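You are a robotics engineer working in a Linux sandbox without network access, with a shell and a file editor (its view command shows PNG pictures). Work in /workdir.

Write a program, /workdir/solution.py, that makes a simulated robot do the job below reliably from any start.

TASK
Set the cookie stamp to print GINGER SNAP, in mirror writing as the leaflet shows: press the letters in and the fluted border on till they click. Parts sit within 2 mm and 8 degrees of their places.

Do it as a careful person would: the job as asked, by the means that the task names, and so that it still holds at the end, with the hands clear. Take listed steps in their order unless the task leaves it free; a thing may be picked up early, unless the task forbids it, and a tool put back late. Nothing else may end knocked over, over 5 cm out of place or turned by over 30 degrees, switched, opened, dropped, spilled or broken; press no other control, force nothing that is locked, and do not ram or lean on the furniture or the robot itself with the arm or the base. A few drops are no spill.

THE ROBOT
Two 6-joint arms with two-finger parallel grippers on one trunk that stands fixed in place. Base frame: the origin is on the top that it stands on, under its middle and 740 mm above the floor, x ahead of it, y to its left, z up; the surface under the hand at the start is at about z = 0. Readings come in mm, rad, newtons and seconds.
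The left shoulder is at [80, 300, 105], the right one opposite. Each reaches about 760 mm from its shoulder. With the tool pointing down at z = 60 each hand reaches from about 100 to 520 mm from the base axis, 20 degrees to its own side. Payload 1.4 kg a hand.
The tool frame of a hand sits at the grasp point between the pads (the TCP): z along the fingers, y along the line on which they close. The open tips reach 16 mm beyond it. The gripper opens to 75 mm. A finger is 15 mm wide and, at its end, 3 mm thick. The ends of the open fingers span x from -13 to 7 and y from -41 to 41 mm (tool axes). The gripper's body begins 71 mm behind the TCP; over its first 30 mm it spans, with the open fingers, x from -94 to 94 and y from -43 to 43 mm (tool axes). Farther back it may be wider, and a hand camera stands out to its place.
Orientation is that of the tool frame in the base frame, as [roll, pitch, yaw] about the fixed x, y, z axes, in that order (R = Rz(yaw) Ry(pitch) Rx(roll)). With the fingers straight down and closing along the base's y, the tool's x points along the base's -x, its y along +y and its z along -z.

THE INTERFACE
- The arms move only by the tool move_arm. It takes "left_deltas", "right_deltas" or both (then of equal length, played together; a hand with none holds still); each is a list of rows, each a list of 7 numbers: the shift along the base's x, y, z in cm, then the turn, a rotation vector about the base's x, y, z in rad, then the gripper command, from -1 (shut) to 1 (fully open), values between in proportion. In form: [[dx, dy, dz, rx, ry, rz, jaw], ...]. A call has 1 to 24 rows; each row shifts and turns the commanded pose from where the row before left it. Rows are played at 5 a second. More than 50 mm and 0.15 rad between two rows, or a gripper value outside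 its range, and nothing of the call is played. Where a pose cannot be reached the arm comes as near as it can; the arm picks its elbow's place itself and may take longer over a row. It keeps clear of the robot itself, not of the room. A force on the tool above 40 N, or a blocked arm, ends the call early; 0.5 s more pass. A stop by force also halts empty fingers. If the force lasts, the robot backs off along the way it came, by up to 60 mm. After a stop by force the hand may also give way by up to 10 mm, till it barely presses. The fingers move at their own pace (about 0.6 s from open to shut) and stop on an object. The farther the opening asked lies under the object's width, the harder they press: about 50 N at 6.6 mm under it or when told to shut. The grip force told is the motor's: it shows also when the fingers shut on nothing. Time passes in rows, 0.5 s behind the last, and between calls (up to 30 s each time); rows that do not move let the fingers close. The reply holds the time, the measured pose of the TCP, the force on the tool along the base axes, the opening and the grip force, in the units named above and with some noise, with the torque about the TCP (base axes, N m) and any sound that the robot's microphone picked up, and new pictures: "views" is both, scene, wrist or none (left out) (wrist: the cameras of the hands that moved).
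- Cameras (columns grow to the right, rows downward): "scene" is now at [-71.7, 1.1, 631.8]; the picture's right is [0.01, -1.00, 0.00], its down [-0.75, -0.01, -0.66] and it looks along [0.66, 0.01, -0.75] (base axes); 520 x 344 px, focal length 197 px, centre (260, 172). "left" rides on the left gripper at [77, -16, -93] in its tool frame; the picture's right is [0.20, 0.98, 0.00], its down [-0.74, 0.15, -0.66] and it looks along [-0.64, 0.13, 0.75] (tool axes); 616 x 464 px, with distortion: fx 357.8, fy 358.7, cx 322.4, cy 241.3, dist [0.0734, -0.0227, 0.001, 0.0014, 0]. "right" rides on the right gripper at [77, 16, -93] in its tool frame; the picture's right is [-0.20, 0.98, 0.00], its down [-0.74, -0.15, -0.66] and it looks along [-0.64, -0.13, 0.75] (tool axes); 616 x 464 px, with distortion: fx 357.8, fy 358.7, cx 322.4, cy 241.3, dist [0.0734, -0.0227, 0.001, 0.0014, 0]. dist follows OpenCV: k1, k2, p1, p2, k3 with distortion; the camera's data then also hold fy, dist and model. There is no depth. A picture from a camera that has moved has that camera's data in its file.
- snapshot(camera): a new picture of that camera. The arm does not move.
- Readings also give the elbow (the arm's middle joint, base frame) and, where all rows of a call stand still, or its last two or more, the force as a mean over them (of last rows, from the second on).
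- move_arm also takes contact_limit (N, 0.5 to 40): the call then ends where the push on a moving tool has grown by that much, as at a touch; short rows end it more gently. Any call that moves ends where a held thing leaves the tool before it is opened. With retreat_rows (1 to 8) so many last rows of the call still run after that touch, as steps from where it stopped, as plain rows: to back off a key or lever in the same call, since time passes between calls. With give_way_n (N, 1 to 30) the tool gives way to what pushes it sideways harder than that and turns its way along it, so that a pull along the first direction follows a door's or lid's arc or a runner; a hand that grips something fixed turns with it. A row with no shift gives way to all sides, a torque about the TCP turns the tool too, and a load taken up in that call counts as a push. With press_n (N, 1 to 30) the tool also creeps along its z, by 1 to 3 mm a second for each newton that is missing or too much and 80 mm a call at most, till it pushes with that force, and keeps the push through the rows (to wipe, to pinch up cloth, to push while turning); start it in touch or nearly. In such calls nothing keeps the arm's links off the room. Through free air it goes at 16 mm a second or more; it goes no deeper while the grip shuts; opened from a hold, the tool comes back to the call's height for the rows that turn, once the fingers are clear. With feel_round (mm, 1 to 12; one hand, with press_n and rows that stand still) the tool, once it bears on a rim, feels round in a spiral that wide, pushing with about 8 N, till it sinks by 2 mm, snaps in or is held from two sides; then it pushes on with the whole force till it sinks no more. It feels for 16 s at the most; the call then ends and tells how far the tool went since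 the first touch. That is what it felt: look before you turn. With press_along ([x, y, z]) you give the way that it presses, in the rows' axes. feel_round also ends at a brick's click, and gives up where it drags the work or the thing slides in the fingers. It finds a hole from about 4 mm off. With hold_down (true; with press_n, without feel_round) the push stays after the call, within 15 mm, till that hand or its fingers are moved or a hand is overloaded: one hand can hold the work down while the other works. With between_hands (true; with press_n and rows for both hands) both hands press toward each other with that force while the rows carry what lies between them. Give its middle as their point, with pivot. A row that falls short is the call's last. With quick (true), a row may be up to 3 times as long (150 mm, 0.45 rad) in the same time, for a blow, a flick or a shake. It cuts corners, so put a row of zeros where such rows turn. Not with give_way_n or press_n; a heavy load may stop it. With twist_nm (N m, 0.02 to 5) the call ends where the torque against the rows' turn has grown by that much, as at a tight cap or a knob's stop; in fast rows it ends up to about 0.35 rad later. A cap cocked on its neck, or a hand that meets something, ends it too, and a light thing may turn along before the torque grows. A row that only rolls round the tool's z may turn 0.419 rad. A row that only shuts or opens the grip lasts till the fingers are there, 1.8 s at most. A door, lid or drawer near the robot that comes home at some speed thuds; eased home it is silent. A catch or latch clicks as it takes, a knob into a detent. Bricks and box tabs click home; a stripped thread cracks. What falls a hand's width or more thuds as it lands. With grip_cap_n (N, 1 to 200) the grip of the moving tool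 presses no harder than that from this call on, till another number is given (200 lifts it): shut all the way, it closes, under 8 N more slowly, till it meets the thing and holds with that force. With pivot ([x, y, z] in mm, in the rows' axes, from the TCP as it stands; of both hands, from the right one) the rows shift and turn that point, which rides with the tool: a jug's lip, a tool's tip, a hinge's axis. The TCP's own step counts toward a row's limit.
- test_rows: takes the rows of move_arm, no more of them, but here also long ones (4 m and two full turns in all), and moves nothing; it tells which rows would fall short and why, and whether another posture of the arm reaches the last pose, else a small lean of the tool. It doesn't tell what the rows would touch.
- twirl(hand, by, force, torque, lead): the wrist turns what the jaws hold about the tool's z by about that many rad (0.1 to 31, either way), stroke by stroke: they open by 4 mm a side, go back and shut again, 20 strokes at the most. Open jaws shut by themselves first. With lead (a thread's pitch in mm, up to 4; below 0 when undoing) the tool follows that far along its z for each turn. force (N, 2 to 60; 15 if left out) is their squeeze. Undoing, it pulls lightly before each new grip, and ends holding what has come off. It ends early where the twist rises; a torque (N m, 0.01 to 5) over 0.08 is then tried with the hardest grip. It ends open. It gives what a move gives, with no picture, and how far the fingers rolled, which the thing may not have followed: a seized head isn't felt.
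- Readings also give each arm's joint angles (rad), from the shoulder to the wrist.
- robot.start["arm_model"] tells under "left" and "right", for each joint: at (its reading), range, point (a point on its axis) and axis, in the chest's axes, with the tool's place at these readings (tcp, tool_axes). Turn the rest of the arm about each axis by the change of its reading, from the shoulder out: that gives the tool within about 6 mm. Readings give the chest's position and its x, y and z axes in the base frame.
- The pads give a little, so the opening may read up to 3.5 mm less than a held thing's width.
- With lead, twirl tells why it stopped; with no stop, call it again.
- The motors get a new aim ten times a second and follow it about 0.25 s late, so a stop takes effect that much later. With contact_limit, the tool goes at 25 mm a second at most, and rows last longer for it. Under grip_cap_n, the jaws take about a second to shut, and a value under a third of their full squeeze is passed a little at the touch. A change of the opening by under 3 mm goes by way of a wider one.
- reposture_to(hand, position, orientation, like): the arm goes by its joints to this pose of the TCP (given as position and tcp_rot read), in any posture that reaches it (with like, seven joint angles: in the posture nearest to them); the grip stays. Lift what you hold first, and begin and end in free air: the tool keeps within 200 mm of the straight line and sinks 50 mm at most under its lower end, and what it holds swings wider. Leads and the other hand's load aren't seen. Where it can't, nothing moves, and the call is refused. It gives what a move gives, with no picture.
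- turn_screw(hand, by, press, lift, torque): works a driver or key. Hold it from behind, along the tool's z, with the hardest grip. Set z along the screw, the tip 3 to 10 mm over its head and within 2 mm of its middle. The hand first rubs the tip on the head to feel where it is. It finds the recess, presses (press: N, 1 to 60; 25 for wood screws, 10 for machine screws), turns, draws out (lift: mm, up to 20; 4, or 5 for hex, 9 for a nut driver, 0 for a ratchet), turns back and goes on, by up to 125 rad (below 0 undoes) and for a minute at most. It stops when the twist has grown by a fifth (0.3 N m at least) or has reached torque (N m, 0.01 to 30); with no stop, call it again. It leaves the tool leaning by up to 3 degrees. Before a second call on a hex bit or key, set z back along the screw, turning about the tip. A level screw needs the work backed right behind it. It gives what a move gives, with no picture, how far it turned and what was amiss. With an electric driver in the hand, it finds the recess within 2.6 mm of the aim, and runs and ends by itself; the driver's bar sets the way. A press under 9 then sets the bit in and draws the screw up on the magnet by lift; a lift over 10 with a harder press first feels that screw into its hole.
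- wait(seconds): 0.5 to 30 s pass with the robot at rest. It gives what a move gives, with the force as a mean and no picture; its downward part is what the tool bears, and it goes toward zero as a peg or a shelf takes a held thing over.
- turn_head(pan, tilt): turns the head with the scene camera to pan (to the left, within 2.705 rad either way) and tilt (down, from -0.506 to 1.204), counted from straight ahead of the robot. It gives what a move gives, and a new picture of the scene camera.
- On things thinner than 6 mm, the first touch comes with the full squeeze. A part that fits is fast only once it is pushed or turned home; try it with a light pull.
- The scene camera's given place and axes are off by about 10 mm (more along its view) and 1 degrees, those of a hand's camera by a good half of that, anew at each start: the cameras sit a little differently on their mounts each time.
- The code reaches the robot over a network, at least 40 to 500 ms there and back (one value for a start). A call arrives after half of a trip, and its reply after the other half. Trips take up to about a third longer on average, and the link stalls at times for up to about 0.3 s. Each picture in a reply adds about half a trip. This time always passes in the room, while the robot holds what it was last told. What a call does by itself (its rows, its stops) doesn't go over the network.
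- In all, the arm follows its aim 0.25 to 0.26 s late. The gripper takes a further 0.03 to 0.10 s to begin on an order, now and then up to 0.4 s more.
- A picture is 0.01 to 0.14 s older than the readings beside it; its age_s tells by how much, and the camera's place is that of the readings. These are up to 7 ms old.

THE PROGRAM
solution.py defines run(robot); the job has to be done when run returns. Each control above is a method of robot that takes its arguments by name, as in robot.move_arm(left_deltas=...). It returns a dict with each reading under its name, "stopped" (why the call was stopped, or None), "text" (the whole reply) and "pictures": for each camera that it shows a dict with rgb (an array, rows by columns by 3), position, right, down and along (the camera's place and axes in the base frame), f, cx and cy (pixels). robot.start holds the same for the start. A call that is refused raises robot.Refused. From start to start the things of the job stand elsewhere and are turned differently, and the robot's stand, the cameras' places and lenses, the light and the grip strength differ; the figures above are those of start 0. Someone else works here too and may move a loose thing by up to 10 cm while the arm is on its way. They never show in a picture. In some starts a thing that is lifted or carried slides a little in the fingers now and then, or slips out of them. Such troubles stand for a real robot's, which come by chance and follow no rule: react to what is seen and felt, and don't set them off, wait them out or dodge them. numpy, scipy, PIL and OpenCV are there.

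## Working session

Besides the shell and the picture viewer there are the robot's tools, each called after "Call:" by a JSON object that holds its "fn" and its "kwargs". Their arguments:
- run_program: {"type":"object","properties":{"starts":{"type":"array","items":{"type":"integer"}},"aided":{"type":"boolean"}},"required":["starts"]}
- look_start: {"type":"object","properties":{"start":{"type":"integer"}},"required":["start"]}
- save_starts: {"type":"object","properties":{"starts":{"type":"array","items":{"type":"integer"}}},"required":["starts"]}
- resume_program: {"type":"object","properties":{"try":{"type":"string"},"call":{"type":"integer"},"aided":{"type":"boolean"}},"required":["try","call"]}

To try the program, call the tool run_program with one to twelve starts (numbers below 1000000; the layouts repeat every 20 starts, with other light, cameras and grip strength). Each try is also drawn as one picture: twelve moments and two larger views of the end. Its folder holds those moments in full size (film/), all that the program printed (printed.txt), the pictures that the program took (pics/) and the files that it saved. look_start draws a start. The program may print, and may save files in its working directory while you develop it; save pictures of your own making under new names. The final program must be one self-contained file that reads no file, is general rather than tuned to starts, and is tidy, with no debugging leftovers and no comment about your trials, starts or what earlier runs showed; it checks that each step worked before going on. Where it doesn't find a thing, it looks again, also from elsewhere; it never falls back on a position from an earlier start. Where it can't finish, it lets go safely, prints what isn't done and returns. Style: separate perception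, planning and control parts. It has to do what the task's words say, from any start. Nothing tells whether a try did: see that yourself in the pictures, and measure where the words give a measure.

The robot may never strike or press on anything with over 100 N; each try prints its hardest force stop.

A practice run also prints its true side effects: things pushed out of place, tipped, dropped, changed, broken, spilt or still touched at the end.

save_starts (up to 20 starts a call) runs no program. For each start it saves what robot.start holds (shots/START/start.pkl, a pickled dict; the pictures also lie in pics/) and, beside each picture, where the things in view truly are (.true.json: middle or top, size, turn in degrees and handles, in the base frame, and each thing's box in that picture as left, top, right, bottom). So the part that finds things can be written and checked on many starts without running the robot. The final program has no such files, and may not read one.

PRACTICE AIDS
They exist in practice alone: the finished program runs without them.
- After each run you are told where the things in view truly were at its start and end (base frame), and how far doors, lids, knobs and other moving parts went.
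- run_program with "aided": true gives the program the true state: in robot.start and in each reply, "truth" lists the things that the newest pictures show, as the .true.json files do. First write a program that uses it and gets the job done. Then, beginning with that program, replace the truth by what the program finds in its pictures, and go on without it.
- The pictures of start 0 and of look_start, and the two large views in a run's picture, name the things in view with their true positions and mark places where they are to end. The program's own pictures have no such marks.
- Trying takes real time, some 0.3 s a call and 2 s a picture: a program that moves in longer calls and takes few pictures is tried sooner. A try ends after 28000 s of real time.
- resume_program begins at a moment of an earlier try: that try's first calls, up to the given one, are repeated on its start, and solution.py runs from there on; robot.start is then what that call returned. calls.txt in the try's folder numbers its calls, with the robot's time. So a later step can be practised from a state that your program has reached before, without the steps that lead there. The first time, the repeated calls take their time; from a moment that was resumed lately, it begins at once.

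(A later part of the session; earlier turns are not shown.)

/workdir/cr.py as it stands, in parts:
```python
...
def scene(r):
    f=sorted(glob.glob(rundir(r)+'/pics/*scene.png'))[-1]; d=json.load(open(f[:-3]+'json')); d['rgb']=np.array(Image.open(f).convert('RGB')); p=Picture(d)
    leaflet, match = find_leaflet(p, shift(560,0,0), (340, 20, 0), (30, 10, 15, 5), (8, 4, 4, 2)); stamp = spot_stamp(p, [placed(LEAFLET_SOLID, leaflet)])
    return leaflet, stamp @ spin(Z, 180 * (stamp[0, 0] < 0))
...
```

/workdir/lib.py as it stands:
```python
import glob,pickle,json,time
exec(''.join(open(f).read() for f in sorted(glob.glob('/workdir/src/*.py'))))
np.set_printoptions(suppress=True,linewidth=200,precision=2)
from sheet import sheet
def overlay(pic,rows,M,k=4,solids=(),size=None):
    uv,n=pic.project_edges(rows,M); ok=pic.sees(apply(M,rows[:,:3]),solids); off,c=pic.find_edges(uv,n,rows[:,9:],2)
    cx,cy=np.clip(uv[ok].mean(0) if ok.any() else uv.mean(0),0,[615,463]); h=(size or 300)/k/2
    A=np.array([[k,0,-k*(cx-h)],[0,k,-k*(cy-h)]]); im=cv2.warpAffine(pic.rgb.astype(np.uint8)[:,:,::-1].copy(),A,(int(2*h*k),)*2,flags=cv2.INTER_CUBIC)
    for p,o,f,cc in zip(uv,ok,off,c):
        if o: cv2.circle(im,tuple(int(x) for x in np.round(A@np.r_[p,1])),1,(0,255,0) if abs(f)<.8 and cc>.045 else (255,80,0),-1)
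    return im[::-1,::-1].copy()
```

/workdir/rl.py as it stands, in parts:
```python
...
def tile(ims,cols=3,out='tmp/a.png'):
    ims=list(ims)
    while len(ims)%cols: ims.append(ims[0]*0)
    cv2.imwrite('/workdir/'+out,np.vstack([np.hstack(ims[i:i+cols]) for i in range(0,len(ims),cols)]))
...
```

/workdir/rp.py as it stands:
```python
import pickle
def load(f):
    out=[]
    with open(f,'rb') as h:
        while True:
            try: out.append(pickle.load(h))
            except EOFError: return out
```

Call:
{"fn": "run_program", "kwargs": {"starts": [1003,1016,1007,1019,1004,1012,1017,1015,1001,1005,1006,1013], "aided": false}}

```text
start 1003: the program ran to its end; ended at 142 s after 72 calls; force stops 0; side effects: none; picture: runs/027_start1003/film.png
truly, at the start (base frame, mm): cookie stamp block middle [425.0, 51.0, 17.0], turned -91.0 degrees; letter g block middle [499.0, 214.0, 8.0], turned -86.0 degrees; letter i block middle [322.0, -226.0, 17.0], turned -83.0 degrees; letter n block middle [423.0, 438.0, 17.0], turned 42.0 degrees; letter g block middle [264.0, -232.0, 17.0], turned 142.0 degrees; letter e block middle [408.0, 385.0, 17.0], turned 71.0 degrees; letter r block middle [543.0, -142.0, 13.0], turned 11.0 degrees; letter s block middle [216.0, 185.0, 13.0], turned 12.0 degrees; letter n block middle [422.0, -335.0, 17.0], turned 90.0 degrees; letter a block middle [477.0, 454.0, 17.0], turned 37.0 degrees; letter p block middle [391.0, 203.0, 13.0], turned -73.0 degrees; fluted border middle [401.0, -241.0, 18.0], turned -82.0 degrees; letter pan middle [360.0, 362.0, 6.0], turned -89.0 degrees; border pan middle [337.0, -251.0, 6.0], turned -86.0 degrees; cookie stamp leaflet middle [654.0, 165.0, 133.0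], turned -94.0 degrees
truly, at the end (base frame, mm): cookie stamp block middle [425.0, 51.0, 17.0], turned -91.0 degrees; letter g block middle [499.0, 214.0, 8.0], turned -86.0 degrees; letter i block middle [322.0, -226.0, 17.0], turned -83.0 degrees; letter n block middle [423.0, 438.0, 17.0], turned 42.0 degrees; letter g block middle [264.0, -232.0, 17.0], turned 142.0 degrees; letter e block middle [408.0, 385.0, 17.0], turned 71.0 degrees; letter r block middle [543.0, -142.0, 13.0], turned 11.0 degrees; letter s block middle [216.0, 185.0, 13.0], turned 12.0 degrees; letter n block middle [422.0, -335.0, 17.0], turned 90.0 degrees; letter a block middle [477.0, 454.0, 17.0], turned 37.0 degrees; letter p block middle [391.0, 203.0, 13.0], turned -73.0 degrees; fluted border middle [401.0, -241.0, 18.0], turned -82.0 degrees; letter pan middle [360.0, 362.0, 6.0], turned -89.0 degrees; border pan middle [337.0, -251.0, 6.0], turned -86.0 degrees
Stopped: the left camera gets no steady view of the stamp
Not done: the letters G I N G E R S N A P are not in their sockets; the border is not on.
clicked 0 troubles 1 calls 72 clock 142.3 cpu 37

start 1016: the program ran to its end; ended at 1065 s after 678 calls; force stops 0; side effects: none; picture: runs/027_start1016/film.png
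truly, at the start (base frame, mm): cookie stamp block middle [395.0, -160.0, 17.0], turned -90.0 degrees; letter g block middle [534.0, 172.0, 8.0], turned -176.0 degrees; letter n block middle [400.0, 239.0, 17.0], turned -69.0 degrees; letter g block middle [235.0, -513.0, 17.0], turned -53.0 degrees; letter e block middle [390.0, 56.0, 17.0], turned 160.0 degrees; letter r block middle [220.0, -244.0, 13.0], turned 100.0 degrees; letter s block middle [392.0, 134.0, 17.0], turned 6.0 degrees; letter n block middle [161.0, -534.0, 13.0], turned -143.0 degrees; letter a block middle [467.0, 246.0, 17.0], turned -41.0 degrees; letter p block middle [244.0, -119.0, 13.0], turned 103.0 degrees; fluted border middle [432.0, -472.0, 18.0], turned -90.0 degrees; letter pan middle [355.0, 135.0, 6.0], turned -85.0 degrees; border pan middle [367.0, -473.0, 6.0], turned -94.0 degrees; cookie stamp leaflet middle [656.0, -239.0, 133.0], turned -94.0 degrees
truly, at the end (base frame, mm): cookie stamp block middle [395.0, -160.0, 17.0], turned -90.0 degrees; letter g block middle [414.0, -150.0, 37.0], turned -90.0 degrees; letter i block middle [414.0, -190.0, 37.0], turned 90.0 degrees; letter n block middle [376.0, -170.0, 37.0], turned -90.0 degrees; letter g block middle [414.0, -210.0, 37.0], turned -91.0 degrees; letter e block middle [414.0, -130.0, 37.0], turned -90.0 degrees; letter r block middle [414.0, -110.0, 37.0], turned -90.0 degrees; letter s block middle [376.0, -190.0, 37.0], turned 91.0 degrees; letter n block middle [414.0, -170.0, 37.0], turned -90.0 degrees; letter a block middle [376.0, -150.0, 37.0], turned -89.0 degrees; letter p block middle [376.0, -130.0, 37.0], turned -90.0 degrees; fluted border middle [395.0, -160.0, 36.0], turned -90.0 degrees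; border pan middle [367.0, -473.0, 6.0], turned -94.0 degrees; letter pan middle [357.0, 135.0, 6.0], turned -84.0 degrees
The stamp is set to GINGER SNAP.
clicked 11 troubles 1 calls 678 clock 1065.4 cpu 317

start 1007: the program ran to its end; ended at 1001 s after 591 calls; force stops 0; side effects: none; picture: runs/027_start1007/film.png
truly, at the start (base frame, mm): cookie stamp block middle [345.0, 40.0, 17.0], turned -90.0 degrees; letter g block middle [337.0, 395.0, 17.0], turned 174.0 degrees; letter n block middle [395.0, 375.0, 17.0], turned 139.0 degrees; letter g block middle [446.0, -124.0, 13.0], turned 29.0 degrees; letter e block middle [207.0, 98.0, 13.0], turned 29.0 degrees; letter r block middle [225.0, -190.0, 17.0], turned 44.0 degrees; letter s block middle [331.0, 350.0, 17.0], turned -8.0 degrees; letter n block middle [474.0, 53.0, 13.0], turned 52.0 degrees; letter a block middle [405.0, 425.0, 17.0], turned -59.0 degrees; letter p block middle [432.0, 79.0, 13.0], turned 26.0 degrees; fluted border middle [363.0, -254.0, 18.0], turned 9.0 degrees; border pan middle [329.0, -295.0, 6.0], turned -95.0 degrees; letter pan middle [293.0, 324.0, 6.0], turned -92.0 degrees; cookie stamp leaflet middle [607.0, 20.0, 133.0], turned -89.0 degrees
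truly, at the end (base frame, mm): cookie stamp block middle [345.0, 40.0, 17.0], turned -90.0 degrees; letter g block middle [364.0, -10.0, 37.0], turned -90.0 degrees; letter i block middle [364.0, 10.0, 37.0], turned -89.0 degrees; letter n block middle [364.0, 30.0, 37.0], turned 91.0 degrees; letter g block middle [364.0, 50.0, 37.0], turned -90.0 degrees; letter e block middle [364.0, 70.0, 37.0], turned -90.0 degrees; letter r block middle [364.0, 90.0, 37.0], turned -90.0 degrees; letter s block middle [326.0, 10.0, 37.0], turned -90.0 degrees; letter n block middle [326.0, 30.0, 37.0], turned -90.0 degrees; letter a block middle [326.0, 50.0, 37.0], turned -90.0 degrees; letter p block middle [326.0, 70.0, 37.0], turned -90.0 degrees; fluted border middle [345.0, 40.0, 36.0], turned -90.0 degrees; letter pan middle [293.0, 324.0, 6.0], turned -92.0 degrees; border pan middle [334.0, -288.0, 6.0], turned -95.0 degrees
The stamp is set to GINGER SNAP.
clicked 11 troubles 0 calls 591 clock 1000.6 cpu 233

start 1019: the program ran to its end; ended at 774 s after 584 calls; force stops 0; side effects: none; picture: runs/027_start1019/film.png
truly, at the start (base frame, mm): cookie stamp block middle [345.0, 140.0, 17.0], turned -90.0 degrees; letter g block middle [372.0, 516.0, 17.0], turned -77.0 degrees; letter i block middle [351.0, -65.0, 17.0], turned 33.0 degrees; letter n block middle [541.0, 370.0, 13.0], turned 2.0 degrees; letter g block middle [198.0, -127.0, 17.0], turned 77.0 degrees; letter e block middle [368.0, 287.0, 13.0], turned -118.0 degrees; letter r block middle [188.0, -209.0, 17.0], turned -38.0 degrees; letter s block middle [430.0, 204.0, 13.0], turned 164.0 degrees; letter n block middle [404.0, 7.0, 13.0], turned 97.0 degrees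; letter a block middle [588.0, 386.0, 13.0], turned 152.0 degrees; letter p block middle [383.0, 350.0, 17.0], turned -163.0 degrees; fluted border middle [385.0, -168.0, 18.0], turned -91.0 degrees; border pan middle [320.0, -167.0, 6.0], turned -95.0 degrees; letter pan middle [315.0, 435.0, 6.0], turned -90.0 degrees; cookie stamp leaflet middle [605.0, 29.0, 133.0], turned -91.0 degrees
truly, at the end (base frame, mm): cookie stamp block middle [345.0, 140.0, 17.0], turned -90.0 degrees; letter g block middle [364.0, 90.0, 37.0], turned -90.0 degrees; letter i block middle [364.0, 110.0, 37.0], turned -90.0 degrees; letter n block middle [326.0, 130.0, 37.0], turned -90.0 degrees; letter g block middle [364.0, 150.0, 37.0], turned -91.0 degrees; letter e block middle [364.0, 170.0, 37.0], turned -90.0 degrees; letter r block middle [364.0, 190.0, 37.0], turned -90.0 degrees; letter s block middle [326.0, 110.0, 37.0], turned 90.0 degrees; letter n block middle [364.0, 130.0, 37.0], turned 90.0 degrees; letter a block middle [326.0, 150.0, 37.0], turned -90.0 degrees; letter p block middle [326.0, 170.0, 37.0], turned -90.0 degrees; fluted border middle [345.0, 140.0, 36.0], turned -90.0 degrees; letter pan middle [315.0, 435.0, 6.0], turned -90.0 degrees; border pan middle [320.0, -167.0, 6.0], turned -95.0 degrees
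truly, parts that move: second window handle turns from 0 (shut) to 90 (open) degrees: 0 at the start, 0 to 0 on the way, 0 at the end
The stamp is set to GINGER SNAP.
clicked 11 troubles 1 calls 584 clock 773.8 cpu 274

start 1004: the program ran to its end; ended at 701 s after 546 calls; force stops 0; side effects: none; picture: runs/027_start1004/film.png
truly, at the start (base frame, mm): cookie stamp block middle [395.0, 90.0, 17.0], turned -90.0 degrees; letter g block middle [431.0, 388.0, 17.0], turned 57.0 degrees; letter i block middle [328.0, -274.0, 17.0], turned -89.0 degrees; letter n block middle [441.0, 242.0, 13.0], turned 128.0 degrees; letter g block middle [111.0, -90.0, 13.0], turned 167.0 degrees; letter e block middle [508.0, 250.0, 13.0], turned -72.0 degrees; letter r block middle [243.0, -17.0, 13.0], turned 161.0 degrees; letter s block middle [394.0, 459.0, 17.0], turned 50.0 degrees; letter n block middle [546.0, -212.0, 13.0], turned 7.0 degrees; letter a block middle [462.0, 496.0, 17.0], turned -87.0 degrees; letter p block middle [267.0, 147.0, 13.0], turned 104.0 degrees; fluted border middle [462.0, -214.0, 18.0], turned 82.0 degrees; border pan middle [365.0, -205.0, 6.0], turned -90.0 degrees; letter pan middle [351.0, 410.0, 6.0], turned -86.0 degrees; cookie stamp leaflet middle [657.0, 75.0, 133.0], turned -89.0 degrees
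truly, at the end (base frame, mm): cookie stamp block middle [395.0, 90.0, 17.0], turned -90.0 degrees; letter g block middle [414.0, 40.0, 37.0], turned -90.0 degrees; letter i block middle [414.0, 60.0, 37.0], turned 90.0 degrees; letter n block middle [414.0, 80.0, 37.0], turned 91.0 degrees; letter g block middle [414.0, 100.0, 37.0], turned -90.0 degrees; letter e block middle [414.0, 120.0, 37.0], turned -90.0 degrees; letter r block middle [414.0, 140.0, 37.0], turned -90.0 degrees; letter s block middle [376.0, 60.0, 37.0], turned -90.0 degrees; letter n block middle [376.0, 80.0, 37.0], turned 90.0 degrees; letter a block middle [376.0, 100.0, 37.0], turned -90.0 degrees; letter p block middle [376.0, 120.0, 37.0], turned -90.0 degrees; fluted border middle [395.0, 90.0, 36.0], turned 90.0 degrees; letter pan middle [351.0, 410.0, 6.0], turned -86.0 degrees; border pan middle [365.0, -205.0, 6.0], turned -90.0 degrees
The stamp is set to GINGER SNAP.
clicked 11 troubles 1 calls 546 clock 701.4 cpu 205

start 1012: the program ran to its end; ended at 891 s after 660 calls; force stops 0; side effects: none; picture: runs/027_start1012/film.png
truly, at the start (base frame, mm): cookie stamp block middle [376.0, -94.0, 17.0], turned -90.0 degrees; letter g block middle [376.0, 256.0, 17.0], turned -46.0 degrees; letter i block middle [170.0, -253.0, 13.0], turned 155.0 degrees; letter n block middle [484.0, 17.0, 13.0], turned 31.0 degrees; letter e block middle [495.0, 80.0, 13.0], turned -153.0 degrees; letter r block middle [488.0, -234.0, 13.0], turned -117.0 degrees; letter s block middle [280.0, 3.0, 13.0], turned 18.0 degrees; letter n block middle [426.0, -222.0, 13.0], turned -116.0 degrees; letter a block middle [375.0, 208.0, 17.0], turned -113.0 degrees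; letter p block middle [463.0, -27.0, 13.0], turned 22.0 degrees; fluted border middle [393.0, -453.0, 18.0], turned -92.0 degrees; letter pan middle [315.0, 185.0, 6.0], turned -90.0 degrees; border pan middle [328.0, -451.0, 6.0], turned -96.0 degrees; cookie stamp leaflet middle [621.0, -114.0, 133.0], turned -90.0 degrees
truly, at the end (base frame, mm): cookie stamp block middle [377.0, -95.0, 17.0], turned -90.0 degrees; letter g block middle [396.0, -85.0, 37.0], turned -91.0 degrees; letter i block middle [395.0, -125.0, 37.0], turned -90.0 degrees; letter n block middle [357.0, -104.0, 37.0], turned 88.0 degrees; letter g block middle [395.0, -145.0, 37.0], turned -90.0 degrees; letter e block middle [396.0, -65.0, 37.0], turned -92.0 degrees; letter r block middle [396.0, -45.0, 37.0], turned -91.0 degrees; letter s block middle [357.0, -124.0, 37.0], turned 90.0 degrees; letter n block middle [395.0, -105.0, 37.0], turned -90.0 degrees; letter a block middle [358.0, -84.0, 37.0], turned -89.0 degrees; letter p block middle [358.0, -64.0, 37.0], turned -90.0 degrees; fluted border middle [377.0, -95.0, 36.0], turned -90.0 degrees; border pan middle [328.0, -451.0, 6.0], turned -96.0 degrees; letter pan middle [316.0, 181.0, 6.0], turned -90.0 degrees
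The stamp is set to GINGER SNAP.
clicked 11 troubles 5 calls 660 clock 891.4 cpu 288

start 1017: the program ran to its end; ended at 970 s after 599 calls; force stops 0; side effects: none; picture: runs/027_start1017/film.png
truly, at the start (base frame, mm): cookie stamp block middle [395.0, 40.0, 17.0], turned -90.0 degrees; letter g block middle [445.0, 326.0, 17.0], turned 90.0 degrees; letter i block middle [105.0, -173.0, 13.0], turned -94.0 degrees; letter n block middle [216.0, 162.0, 13.0], turned -52.0 degrees; letter g block middle [451.0, -82.0, 13.0], turned -21.0 degrees; letter e block middle [489.0, 363.0, 17.0], turned -105.0 degrees; letter r block middle [240.0, -177.0, 17.0], turned 4.0 degrees; letter s block middle [433.0, 150.0, 13.0], turned 168.0 degrees; letter n block middle [330.0, -242.0, 17.0], turned -100.0 degrees; letter a block middle [504.0, 116.0, 13.0], turned -64.0 degrees; letter p block middle [506.0, 49.0, 13.0], turned -145.0 degrees; fluted border middle [435.0, -255.0, 18.0], turned -87.0 degrees; border pan middle [370.0, -259.0, 6.0], turned -91.0 degrees; letter pan middle [356.0, 360.0, 6.0], turned -88.0 degrees; cookie stamp leaflet middle [653.0, -10.0, 133.0], turned -94.0 degrees
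truly, at the end (base frame, mm): cookie stamp block middle [395.0, 40.0, 17.0], turned -90.0 degrees; letter g block middle [414.0, -10.0, 37.0], turned -90.0 degrees; letter i block middle [414.0, 10.0, 37.0], turned -90.0 degrees; letter n block middle [376.0, 30.0, 37.0], turned -90.0 degrees; letter g block middle [414.0, 50.0, 37.0], turned -90.0 degrees; letter e block middle [414.0, 70.0, 37.0], turned -90.0 degrees; letter r block middle [414.0, 90.0, 37.0], turned -90.0 degrees; letter s block middle [376.0, 10.0, 37.0], turned 90.0 degrees; letter n block middle [414.0, 30.0, 37.0], turned -90.0 degrees; letter a block middle [376.0, 50.0, 37.0], turned -90.0 degrees; letter p block middle [376.0, 70.0, 37.0], turned -90.0 degrees; fluted border middle [395.0, 40.0, 36.0], turned -90.0 degrees; letter pan middle [356.0, 360.0, 6.0], turned -88.0 degrees; border pan middle [370.0, -259.0, 6.0], turned -91.0 degrees
The stamp is set to GINGER SNAP.
clicked 11 troubles 2 calls 599 clock 970.3 cpu 232

start 1015: the program ran to its end; ended at 885 s after 514 calls; force stops 0; side effects: none; picture: runs/027_start1015/film.png
truly, at the start (base frame, mm): cookie stamp block middle [395.0, 40.0, 17.0], turned -90.0 degrees; letter g block middle [482.0, 156.0, 13.0], turned -45.0 degrees; letter i block middle [555.0, -129.0, 14.0], turned 116.0 degrees; letter n block middle [395.0, 243.0, 17.0], turned -106.0 degrees; letter g block middle [322.0, -252.0, 17.0], turned 157.0 degrees; letter e block middle [379.0, 171.0, 13.0], turned 124.0 degrees; letter r block middle [470.0, -153.0, 17.0], turned -174.0 degrees; letter s block middle [444.0, 446.0, 17.0], turned 78.0 degrees; letter n block middle [391.0, -357.0, 17.0], turned 124.0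 degrees; letter a block middle [453.0, 318.0, 17.0], turned 63.0 degrees; letter p block middle [475.0, 265.0, 17.0], turned 154.0 degrees; fluted border middle [442.0, -254.0, 18.0], turned -85.0 degrees; border pan middle [377.0, -260.0, 6.0], turned -89.0 degrees; letter pan middle [357.0, 342.0, 6.0], turned -90.0 degrees; cookie stamp leaflet middle [664.0, 28.0, 133.0], turned -90.0 degrees
truly, at the end (base frame, mm): cookie stamp block middle [395.0, 40.0, 17.0], turned -90.0 degrees; letter g block middle [414.0, 50.0, 37.0], turned -90.0 degrees; letter i block middle [414.0, 10.0, 37.0], turned 90.0 degrees; letter n block middle [414.0, 30.0, 37.0], turned 91.0 degrees; letter g block middle [414.0, -10.0, 37.0], turned -91.0 degrees; letter e block middle [414.0, 70.0, 37.0], turned -89.0 degrees; letter r block middle [414.0, 90.0, 37.0], turned -91.0 degrees; letter s block middle [376.0, 10.0, 37.0], turned -90.0 degrees; letter n block middle [376.0, 30.0, 37.0], turned -91.0 degrees; letter a block middle [376.0, 50.0, 37.0], turned -89.0 degrees; letter p block middle [376.0, 70.0, 37.0], turned -90.0 degrees; fluted border middle [395.0, 40.0, 36.0], turned -90.0 degrees; letter pan middle [357.0, 342.0, 6.0], turned -90.0 degrees; border pan middle [377.0, -259.0, 6.0], turned -89.0 degrees
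The stamp is set to GINGER SNAP.
clicked 11 troubles 0 calls 514 clock 885.3 cpu 224

start 1001: the program ran to its end; ended at 788 s after 545 calls; force stops 0; side effects: none; picture: runs/027_start1001/film.png
truly, at the start (base frame, mm): cookie stamp block middle [345.0, 40.0, 17.0], turned -90.0 degrees; letter g block middle [299.0, 172.0, 13.0], turned 89.0 degrees; letter i block middle [466.0, -9.0, 13.0], turned -100.0 degrees; letter n block middle [390.0, 395.0, 17.0], turned -140.0 degrees; letter g block middle [170.0, -74.0, 13.0], turned -111.0 degrees; letter e block middle [230.0, 179.0, 13.0], turned -12.0 degrees; letter r block middle [343.0, -364.0, 17.0], turned -50.0 degrees; letter s block middle [352.0, 288.0, 17.0], turned -68.0 degrees; letter n block middle [431.0, -62.0, 13.0], turned -39.0 degrees; letter a block middle [394.0, 206.0, 13.0], turned -86.0 degrees; letter p block middle [394.0, 434.0, 17.0], turned -173.0 degrees; fluted border middle [398.0, -264.0, 18.0], turned -87.0 degrees; border pan middle [333.0, -267.0, 6.0], turned -91.0 degrees; letter pan middle [300.0, 376.0, 6.0], turned -94.0 degrees; cookie stamp leaflet middle [603.0, 54.0, 133.0], turned -90.0 degrees
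truly, at the end (base frame, mm): cookie stamp block middle [345.0, 40.0, 17.0], turned -90.0 degrees; letter g block middle [364.0, 50.0, 37.0], turned -90.0 degrees; letter i block middle [364.0, 10.0, 37.0], turned -89.0 degrees; letter n block middle [326.0, 30.0, 37.0], turned 90.0 degrees; letter g block middle [364.0, -10.0, 37.0], turned -90.0 degrees; letter e block middle [364.0, 70.0, 37.0], turned -90.0 degrees; letter r block middle [364.0, 90.0, 37.0], turned -90.0 degrees; letter s block middle [326.0, 10.0, 37.0], turned -90.0 degrees; letter n block middle [364.0, 30.0, 37.0], turned 90.0 degrees; letter a block middle [326.0, 50.0, 37.0], turned -90.0 degrees; letter p block middle [326.0, 70.0, 37.0], turned -89.0 degrees; fluted border middle [345.0, 40.0, 36.0], turned -90.0 degrees; letter pan middle [300.0, 376.0, 6.0], turned -94.0 degrees; border pan middle [333.0, -267.0, 6.0], turned -91.0 degrees
truly, parts that move: second window handle turns from 0 (shut) to 90 (open) degrees: 0 at the start, 0 to 0 on the way, 0 at the end
The stamp is set to GINGER SNAP.
clicked 11 troubles 0 calls 545 clock 787.6 cpu 223

start 1005: the program ran to its end; ended at 902 s after 569 calls; force stops 0; side effects: none; picture: runs/027_start1005/film.png
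truly, at the start (base frame, mm): cookie stamp block middle [345.0, -110.0, 17.0], turned -90.0 degrees; letter g block middle [298.0, 6.0, 13.0], turned -14.0 degrees; letter i block middle [382.0, -247.0, 13.0], turned 25.0 degrees; letter n block middle [429.0, 295.0, 17.0], turned 11.0 degrees; letter e block middle [197.0, -27.0, 13.0], turned 114.0 degrees; letter r block middle [221.0, -335.0, 17.0], turned -162.0 degrees; letter s block middle [457.0, -117.0, 13.0], turned 126.0 degrees; letter n block middle [156.0, -496.0, 17.0], turned 49.0 degrees; letter a block middle [489.0, 144.0, 13.0], turned 89.0 degrees; letter p block middle [408.0, 200.0, 17.0], turned 179.0 degrees; fluted border middle [337.0, -411.0, 18.0], turned 83.0 degrees; letter pan middle [305.0, 219.0, 6.0], turned -94.0 degrees; border pan middle [290.0, -426.0, 6.0], turned -100.0 degrees; cookie stamp leaflet middle [596.0, -130.0, 133.0], turned -90.0 degrees
truly, at the end (base frame, mm): cookie stamp block middle [345.0, -110.0, 17.0], turned -90.0 degrees; letter g block middle [364.0, -100.0, 37.0], turned -90.0 degrees; letter i block middle [364.0, -140.0, 37.0], turned 90.0 degrees; letter n block middle [364.0, -120.0, 37.0], turned -90.0 degrees; letter g block middle [364.0, -160.0, 37.0], turned -89.0 degrees; letter e block middle [364.0, -80.0, 37.0], turned -89.0 degrees; letter r block middle [364.0, -60.0, 37.0], turned -90.0 degrees; letter s block middle [326.0, -140.0, 37.0], turned 90.0 degrees; letter n block middle [326.0, -120.0, 37.0], turned 90.0 degrees; letter a block middle [326.0, -100.0, 37.0], turned -89.0 degrees; letter p block middle [326.0, -80.0, 37.0], turned -90.0 degrees; fluted border middle [345.0, -110.0, 36.0], turned 90.0 degrees; border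 pan middle [290.0, -426.0, 6.0], turned -100.0 degrees; letter pan middle [305.0, 219.0, 6.0], turned -94.0 degrees
truly, parts that move: second window handle turns from 0 (shut) to 90 (open) degrees: 0 at the start, 0 to 0 on the way, 0 at the end
The stamp is set to GINGER SNAP.
clicked 11 troubles 1 calls 569 clock 902.2 cpu 300

start 1006: the program ran to its end; ended at 781 s after 569 calls; force stops 0; side effects: none; picture: runs/027_start1006/film.png
truly, at the start (base frame, mm): cookie stamp block middle [395.0, 90.0, 17.0], turned -90.0 degrees; letter g block middle [416.0, 238.0, 13.0], turned -35.0 degrees; letter i block middle [337.0, -193.0, 17.0], turned -86.0 degrees; letter n block middle [449.0, 288.0, 17.0], turned 10.0 degrees; letter g block middle [210.0, 8.0, 13.0], turned -100.0 degrees; letter e block middle [559.0, 320.0, 13.0], turned -138.0 degrees; letter r block middle [228.0, -178.0, 17.0], turned -81.0 degrees; letter s block middle [382.0, 449.0, 17.0], turned 171.0 degrees; letter n block middle [482.0, 117.0, 13.0], turned 152.0 degrees; letter a block middle [176.0, 156.0, 13.0], turned 123.0 degrees; letter p block middle [472.0, 340.0, 17.0], turned 160.0 degrees; fluted border middle [421.0, -207.0, 18.0], turned -88.0 degrees; border pan middle [355.0, -210.0, 6.0], turned -92.0 degrees; letter pan middle [345.0, 395.0, 6.0], turned -91.0 degrees; cookie stamp leaflet middle [656.0, 81.0, 133.0], turned -90.0 degrees
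truly, at the end (base frame, mm): cookie stamp block middle [395.0, 90.0, 17.0], turned -90.0 degrees; letter g block middle [414.0, 40.0, 37.0], turned -90.0 degrees; letter i block middle [414.0, 60.0, 37.0], turned -90.0 degrees; letter n block middle [414.0, 80.0, 37.0], turned -90.0 degrees; letter g block middle [414.0, 100.0, 37.0], turned -90.0 degrees; letter e block middle [414.0, 120.0, 37.0], turned -90.0 degrees; letter r block middle [414.0, 140.0, 37.0], turned -90.0 degrees; letter s block middle [376.0, 60.0, 37.0], turned 91.0 degrees; letter n block middle [376.0, 80.0, 37.0], turned 90.0 degrees; letter a block middle [376.0, 100.0, 37.0], turned -90.0 degrees; letter p block middle [376.0, 120.0, 37.0], turned -90.0 degrees; fluted border middle [395.0, 90.0, 36.0], turned -90.0 degrees; letter pan middle [345.0, 395.0, 6.0], turned -91.0 degrees; border pan middle [355.0, -210.0, 6.0], turned -92.0 degrees
The stamp is set to GINGER SNAP.
clicked 11 troubles 2 calls 569 clock 780.6 cpu 220

start 1013: the program ran to its end; ended at 733 s after 486 calls; force stops 0; side effects: none; picture: runs/027_start1013/film.png
truly, at the start (base frame, mm): cookie stamp block middle [345.0, 140.0, 17.0], turned -90.0 degrees; letter i block middle [184.0, -170.0, 17.0], turned 73.0 degrees; letter n block middle [422.0, 285.0, 13.0], turned -174.0 degrees; letter g block middle [237.0, -60.0, 17.0], turned 58.0 degrees; letter e block middle [453.0, 143.0, 13.0], turned 159.0 degrees; letter r block middle [408.0, 18.0, 13.0], turned 114.0 degrees; letter s block middle [432.0, 438.0, 17.0], turned 109.0 degrees; letter n block middle [437.0, 65.0, 13.0], turned 133.0 degrees; letter a block middle [442.0, 529.0, 17.0], turned 81.0 degrees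; letter p block middle [410.0, 343.0, 17.0], turned -178.0 degrees; fluted border middle [315.0, -189.0, 18.0], turned -103.0 degrees; letter pan middle [315.0, 435.0, 6.0], turned -90.0 degrees; border pan middle [315.0, -155.0, 6.0], turned -90.0 degrees; cookie stamp leaflet middle [592.0, 140.0, 133.0], turned -87.0 degrees
truly, at the end (base frame, mm): cookie stamp block middle [345.0, 140.0, 17.0], turned -90.0 degrees; letter g block middle [364.0, 90.0, 37.0], turned -90.0 degrees; letter i block middle [364.0, 110.0, 37.0], turned 90.0 degrees; letter n block middle [326.0, 130.0, 37.0], turned 90.0 degrees; letter g block middle [364.0, 150.0, 37.0], turned -90.0 degrees; letter e block middle [364.0, 170.0, 37.0], turned -90.0 degrees; letter r block middle [364.0, 190.0, 37.0], turned -89.0 degrees; letter s block middle [326.0, 110.0, 37.0], turned 90.0 degrees; letter n block middle [364.0, 130.0, 37.0], turned 91.0 degrees; letter a block middle [326.0, 150.0, 37.0], turned -89.0 degrees; letter p block middle [326.0, 170.0, 37.0], turned -90.0 degrees; fluted border middle [345.0, 140.0, 36.0], turned -90.0 degrees; letter pan middle [315.0, 435.0, 6.0], turned -90.0 degrees; border pan middle [315.0, -155.0, 6.0], turned -90.0 degrees
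The stamp is set to GINGER SNAP.
clicked 11 troubles 0 calls 486 clock 733.2 cpu 252
```

```bash
cd /workdir; cp -r runs/027_* keep/; for d in keep/027_*; do grep -E "TROUBLE|forget|unseat" $d/log.txt | cut -c1-100 | sed "s/^/${d: -4} /"; done; grep -E "calibrate" keep/027_start1003/log.txt | cut -c1-100; python cr2.py 027_start1003 left 2>&1 | tail -26
```

```text
1003   71   136    TROUBLE the left camera gets no steady view of the stamp
1004  142   218        forget I(317.2,-273.3,4.6 h92 l1) -> None
1004  142   218        forget I(317.2,-273.3,4.6 h92 l1) -> None
1004  142   218        TROUBLE it is not where it was
1005  193   406        TROUBLE something is in the way
1006  351   500        forget A(323.8,90.2,71.8 h-116 l3) -> None
1006  351   500        TROUBLE it slipped out of the fingers
1006  358   511      TROUBLE the fingers do not get round it
1012  190   302        TROUBLE the hand does not come to rest over the stamp
1012  210   322        TROUBLE the hand does not come to rest over the stamp
1012  357   552        TROUBLE it lies otherwise than thought
1012  420   619      forget P(210.6,-1.0,56.6 h150 l1) -> None
1012  420   619      TROUBLE it slipped out of the fingers
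1012  425   632        forget ?(247.6,-15.6,10.4 h-26 l60) -> None
1012  425   632        TROUBLE it is not where it was
1016  443   762        forget P(324.2,-134.8,70.9 h-128 l5) -> None
1016  443   762        TROUBLE it slipped out of the fingers
1017  311   564        forget A(508.0,109.1,1.6 h-63 l1) -> None
1017  311   564        forget A(508.0,109.1,1.6 h-63 l1) -> None
1017  311   564        TROUBLE it is not where it was
1017  390   663        TROUBLE it lies otherwise than thought
1019  339   494        forget A(578.3,389.4,2.6 h153 l1) -> None
1019  339   494        forget A(578.3,389.4,2.6 h153 l1) -> None
1019  339   494        TROUBLE it is not where it was
   5    10  calibrate left
  25    42    calibrate  -> [(416.4,50.0,34.0 h-2 l0) 0.14]
  31    54    calibrate  -> [(419.7,46.9,34.0 h-2 l0) 2.95]
  34    63    calibrate  -> [(423.8,47.7,34.0 h-1 l0) 3.23]
  44    82    calibrate  -> [(423.7,47.7,34.0 h-1 l0) 4.20]
  56   103    calibrate  -> [(424.5,48.4,34.0 h-0 l0) 4.83]
  66   120    calibrate  -> [(423.9,48.4,34.0 h-0 l0) 7.41]
  66   120    calibrate  -> [(424.0,48.3,34.0 h-0 l0) 7.70]
  66   120    calibrate  -> [(424.0,48.3,34.0 h0 l0) 7.88]
  66   120    calibrate  -> [(423.7,54.0,34.0 h0 l0) 7.86]
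  66   120    calibrate  -> [(418.3,52.6,34.0 h1 l0) 5.72]
  68   127    calibrate  -> [(422.0,54.6,34.0 h0 l0) 11.56]
  68   127    calibrate  -> [(425.9,46.1,34.0 h-1 l0) 12.12]
  68   127    calibrate  -> [(451.5,45.8,34.0 h0 l0) 0.36]
  71   136    calibrate  -> [(427.1,46.5,34.0 h-2 l0) 9.44]
  71   136    calibrate  -> [(437.7,40.7,34.0 h-1 l0) 0.11]
7 0.80 191 (427.0,48.3,32.3 h-2 l1) 0 0.0 (408.0,64.7,34.0 h-3 l0) 0.5s
9 0.72 137 (425.5,47.2,35.5 h-2 l2) 0 0.0 (408.0,64.7,34.0 h-3 l0) 0.5s
11 0.74 180 (426.6,45.6,37.8 h-1 l10) 0 0.0 (408.0,64.7,34.0 h-3 l0) 0.5s
13 0.78 179 (426.6,44.1,38.1 h-2 l0) 0 0.0 (408.0,64.7,34.0 h-3 l0) 0.6s
15 0.75 161 (424.9,46.7,45.0 h0 l5) 0 0.0 (408.0,64.7,34.0 h-3 l0) 0.6s
17 0.83 191 (429.7,46.6,35.1 h-1 l1) 0 0.0 (408.0,64.7,34.0 h-3 l0) 0.7s
19 0.73 183 (431.3,45.8,28.5 h-2 l2) 0 0.0 (408.0,64.7,34.0 h-3 l0) 0.7s
21 0.72 150 (430.8,43.8,32.8 h178 l2) 0 0.0 (408.0,64.7,34.0 h-3 l0) 0.6s
23 0.74 186 (431.9,45.6,34.3 h-2 l2) 0 0.0 (408.0,64.7,34.0 h-3 l0) 0.7s
25 0.90 203 (430.1,48.5,36.6 h-1 l2) 1 0.1 (416.4,50.0,34.0 h-2 l0) 1.1s
27 0.72 157 (421.0,50.7,36.3 h-1 l5) 1 0.0 (416.4,50.0,34.0 h-2 l0) 0.6s
29 0.79 181 (418.1,52.3,35.6 h-1 l5) 1 0.0 (416.4,50.0,34.0 h-2 l0) 0.7s
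31 0.97 222 (412.9,49.3,34.3 h-2 l2) 2 3.0 (419.7,46.9,34.0 h-2 l0) 1.0s
34 0.96 205 (420.7,46.8,37.2 h-2 l1) 3 3.2 (423.8,47.7,34.0 h-1 l0) 1.0s
36 0.80 185 (422.9,45.7,31.8 h-1 l1) 3 0.0 (423.8,47.7,34.0 h-1 l0) 0.7s
38 0.72 174 (426.7,46.0,30.2 h-2 l3) 3 0.0 (423.8,47.7,34.0 h-1 l0) 0.7s
40 0.84 177 (423.0,48.3,35.3 h-1 l1) 3 0.0 (423.8,47.7,34.0 h-1 l0) 0.7s
42 0.72 181 (427.4,45.0,30.5 h-2 l3) 3 0.0 (423.8,47.7,34.0 h-1 l0) 0.6s
44 0.95 220 (425.2,46.3,34.6 h-2 l2) 4 4.2 (423.7,47.7,34.0 h-1 l0) 1.1s
46 0.78 196 (422.2,48.2,34.7 h-1 l3) 4 0.0 (423.7,47.7,34.0 h-1 l0) 0.7s
48 0.79 197 (423.7,45.6,31.6 h-1 l1) 4 0.0 (423.7,47.7,34.0 h-1 l0) 0.6s
50 0.80 201 (421.9,51.0,34.7 h-1 l1) 4 0.0 (423.7,47.7,34.0 h-1 l0) 0.7s
52 0.85 164 (418.8,49.0,36.8 h0 l2) 4 0.0 (423.7,47.7,34.0 h-1 l0) 0.7s
54 0.76 189 (423.2,45.7,33.7 h-1 l2) 4 0.0 (423.7,47.7,34.0 h-1 l0) 0.7s
027_start1003 left 0x 0x 0x 0x 0x 0x 0x 0x 0x 1 1x 1x 2 3 3x 3x 3x 3x 4 4x 4x 4x 4x 4x miss 0.0 (423.7,47.7,34.0 h-1 l0) [-0.01  0.2   0.67  0.01 -0.57  0.58]
```

```bash
cd /workdir; python cr.py 027_start1003 left 13 19 31 38 | head -3
```

```text
(536.0,180.3,0.0 h-7 l0) (408.0,64.7,34.0 h-3 l0)
[-1.77 -0.42 -0.6  -0.01 -0.01 -0.  ]
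7 0.80 191 (427.0,48.3,32.3 h-2 l1) (422.0,52.2,34.0 h0 l0)
```

View /workdir/tmp/a.png

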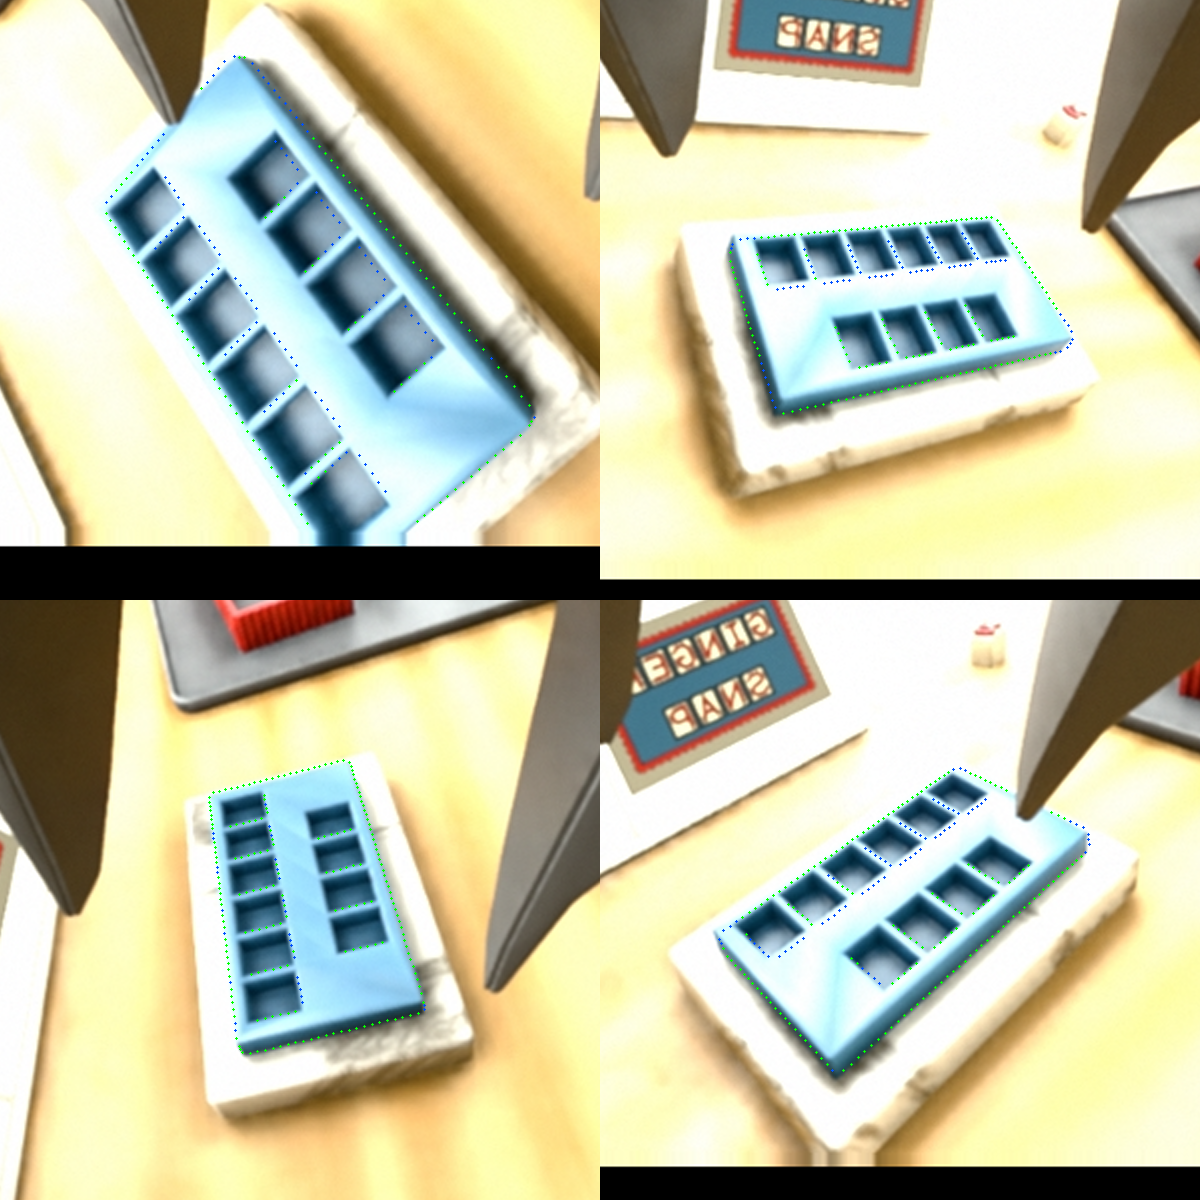

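```bash
cd /workdir; python rl.py 027_start1003 7 11 15 21 27 42; cat > tmp/q.py <<'EOF'
from cr import *
for r in sorted(glob.glob('/workdir/keep/02[4567]_*')):
    o=[]
    for side in ('left','right'):
        fs=[f for f in sorted(glob.glob(r+'/pics/*_%s.png'%side))[1:8]]
        if fs: o.append(np.mean([(np.array(Image.open(f).convert('RGB'))[...,1]>248).mean() for f in fs]))
    print(r[-4:],' '.join('%.2f'%x for x in o),end=' | ')
EOF
python tmp/q.py
```

```text
t102 0.00 0.00 | t109 0.03 0.00 | t110 0.00 0.00 | t111 0.00 0.00 | t114 0.00 0.00 | t118 0.00 0.00 | t123 0.01 0.00 | t127 0.00 0.00 | t128 0.00 0.00 | t135 0.01 0.01 | t136 0.00 0.01 | t147 0.00 0.01 | t200 0.00 0.00 | t201 0.00 0.00 | t203 0.00 0.01 | t204 0.00 0.01 | t205 0.00 0.00 | t206 0.00 0.00 | t212 0.00 0.00 | t213 0.00 0.00 | t215 0.02 0.00 | t216 0.01 0.00 | t217 0.01 0.00 | t219 0.00 0.00 | t202 0.00 0.01 | t207 0.00 0.00 | t208 0.00 0.00 | t209 0.01 0.00 | t210 0.00 0.00 | t211 0.00 0.00 | t214 0.00 0.00 | t218 0.02 0.00 | t220 0.01 0.00 | t223 0.00 0.00 | t235 0.00 0.00 | t236 0.00 0.00 | 1001 0.00 0.00 | 1003 0.47 | 1004 0.00 0.00 | 1005 0.00 0.00 | 1006 0.01 0.00 | 1007 0.00 0.00 | 1012 0.00 0.01 | 1013 0.00 0.00 | 1015 0.02 0.00 | 1016 0.00 0.00 | 1017 0.02 0.00 | 1019 0.00 0.00 | 
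```

View /workdir/tmp/a.png

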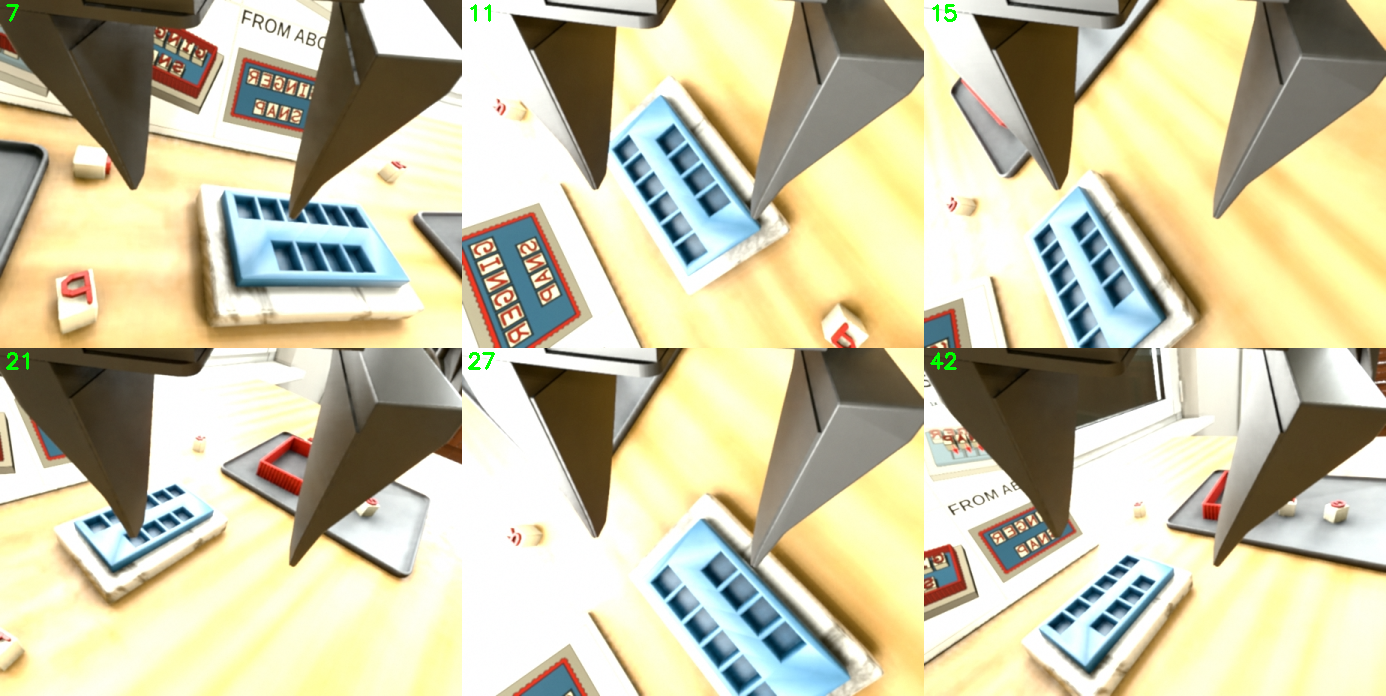

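```bash
cd /workdir; cat > tmp/q.py <<'EOF'
from rl import *
r='keep/027_start1003'
fs=[r+'/pics/000_left.png',r+'/pics/000_right.png',r+'/pics/000_scene.png',sorted(glob.glob(r+'/pics/*scene.png'))[-1]]
tile([cv2.resize(cv2.imread(f),(520,380)) for f in fs],2)
EOF
python tmp/q.py; ls shots/0 shots/0/pics
```

```text
shots/0:
pics
start.pkl

shots/0/pics:
000_left.json
000_left.png
000_left.true.json
000_right.json
000_right.png
000_right.true.json
000_scene.json
000_scene.png
000_scene.true.json
```

View /workdir/tmp/a.png

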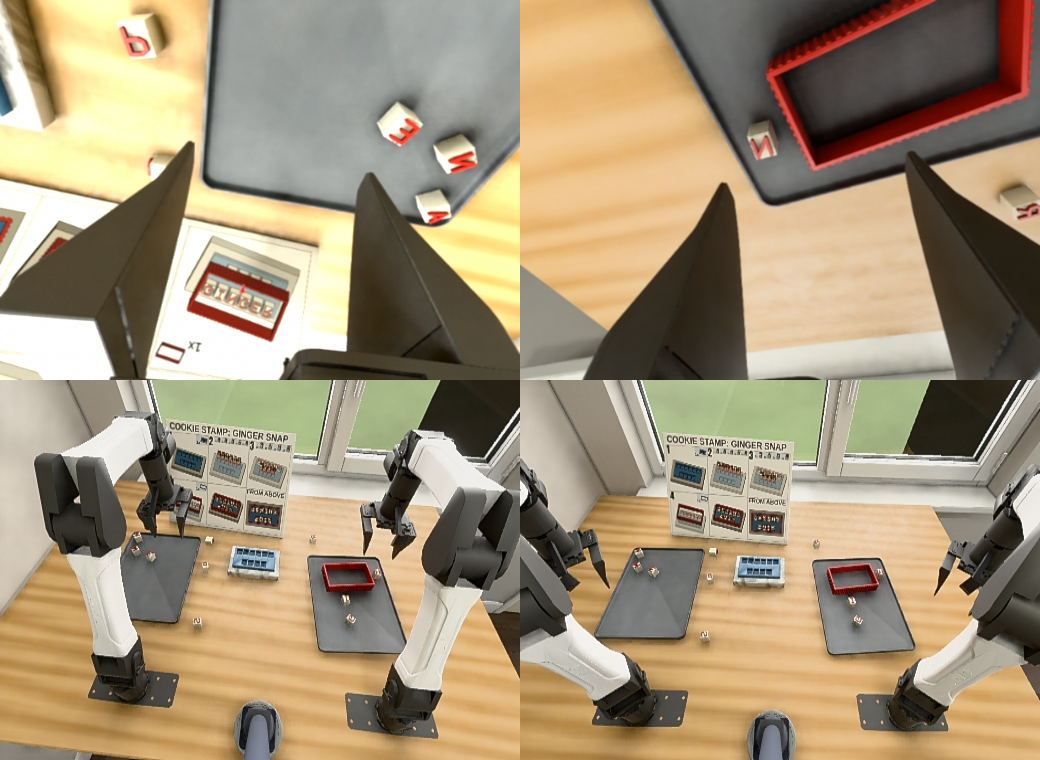

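Call:
{"fn": "save_starts", "kwargs": {"starts": [3000,3001,3002,3003,3004,3005,3006,3007,3008,3009,3010,3011,3012,3013,3014,3015,3016,3017,3018,3019]}}

```text
shots/3000: start.pkl, pics/000_scene.true.json, pics/000_right.true.json, pics/000_left.true.json
shots/3001: start.pkl, pics/000_scene.true.json, pics/000_right.true.json, pics/000_left.true.json
shots/3002: start.pkl, pics/000_scene.true.json, pics/000_right.true.json, pics/000_left.true.json
shots/3003: start.pkl, pics/000_scene.true.json, pics/000_right.true.json, pics/000_left.true.json
shots/3004: start.pkl, pics/000_scene.true.json, pics/000_right.true.json, pics/000_left.true.json
shots/3005: start.pkl, pics/000_scene.true.json, pics/000_right.true.json, pics/000_left.true.json
shots/3006: start.pkl, pics/000_scene.true.json, pics/000_right.true.json, pics/000_left.true.json
shots/3007: start.pkl, pics/000_scene.true.json, pics/000_right.true.json, pics/000_left.true.json
shots/3008: start.pkl, pics/000_scene.true.json, pics/000_right.true.json, pics/000_left.true.json
shots/3009: start.pkl, pics/000_scene.true.json, pics/000_right.true.json, pics/000_left.true.json
shots/3010: start.pkl, pics/000_scene.true.json, pics/000_right.true.json, pics/000_left.true.json
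shots/3011: start.pkl, pics/000_scene.true.json, pics/000_right.true.json, pics/000_left.true.json
shots/3012: start.pkl, pics/000_scene.true.json, pics/000_right.true.json, pics/000_left.true.json
shots/3013: start.pkl, pics/000_scene.true.json, pics/000_right.true.json, pics/000_left.true.json
shots/3014: start.pkl, pics/000_scene.true.json, pics/000_right.true.json, pics/000_left.true.json
shots/3015: start.pkl, pics/000_scene.true.json, pics/000_right.true.json, pics/000_left.true.json
shots/3016: start.pkl, pics/000_scene.true.json, pics/000_right.true.json, pics/000_left.true.json
shots/3017: start.pkl, pics/000_scene.true.json, pics/000_right.true.json, pics/000_left.true.json
shots/3018: start.pkl, pics/000_scene.true.json, pics/000_right.true.json, pics/000_left.true.json
shots/3019: start.pkl, pics/000_scene.true.json, pics/000_right.true.json, pics/000_left.true.json
```

```bash
cd /workdir; cat > tmp/q.py <<'EOF'
import glob,numpy as np,cv2
rows=[]
for f in sorted(glob.glob('shots/*/pics/000_*.png')+glob.glob('keep/0*/pics/000_*.png')):
    im=cv2.imread(f); g=im[...,1].astype(float)
    lap=np.abs(cv2.Laplacian(cv2.GaussianBlur(g,(0,0),.7),cv2.CV_64F)); 
    rows.append((f.split('/')[1]+':'+f[-9:-4].strip('_'),(g>248).mean(),np.percentile(g,75),np.percentile(lap,99.5)))
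for cam in ('left','right','scene'):
    R=[r for r in rows if r[0].endswith(cam)]
    print(cam,len(R),'sat',[(r[0],round(r[1],2)) for r in sorted(R,key=lambda r:-r[1])[:5]])
    print('   p75',np.percentile([r[2] for r in R],[0,2,10,50,90,98,100]),[(r[0],int(r[2])) for r in sorted(R,key=lambda r:r[2])[:3]])
EOF
python tmp/q.py
```

```text
left 129 sat [('027_start1003:left', np.float64(0.25)), ('019_start112:left', np.float64(0.14)), ('026_start214:left', np.float64(0.09)), ('25:left', np.float64(0.08)), ('17:left', np.float64(0.07))]
   p75 [109.  124.  135.8 160.  181.2 206.  249. ] [('38:left', 109), ('019_start100:left', 110), ('017_start14:left', 124)]
right 129 sat [('3015:right', np.float64(0.12)), ('3004:right', np.float64(0.04)), ('019_start100:right', np.float64(0.04)), ('024_start147:right', np.float64(0.03)), ('027_start1001:right', np.float64(0.03))]
   p75 [ 92.   119.12 143.2  184.   205.6  217.32 221.  ] [('026_start218:right', 92), ('18:right', 117), ('017_start18:right', 118)]
scene 129 sat [('3018:scene', np.float64(0.2)), ('55:scene', np.float64(0.1)), ('3007:scene', np.float64(0.08)), ('43:scene', np.float64(0.07)), ('027_start1015:scene', np.float64(0.07))]
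   p75 [149.   156.12 167.   187.   205.8  217.88 243.  ] [('027_start1005:scene', 149), ('3009:scene', 151), ('024_start114:scene', 155)]
```

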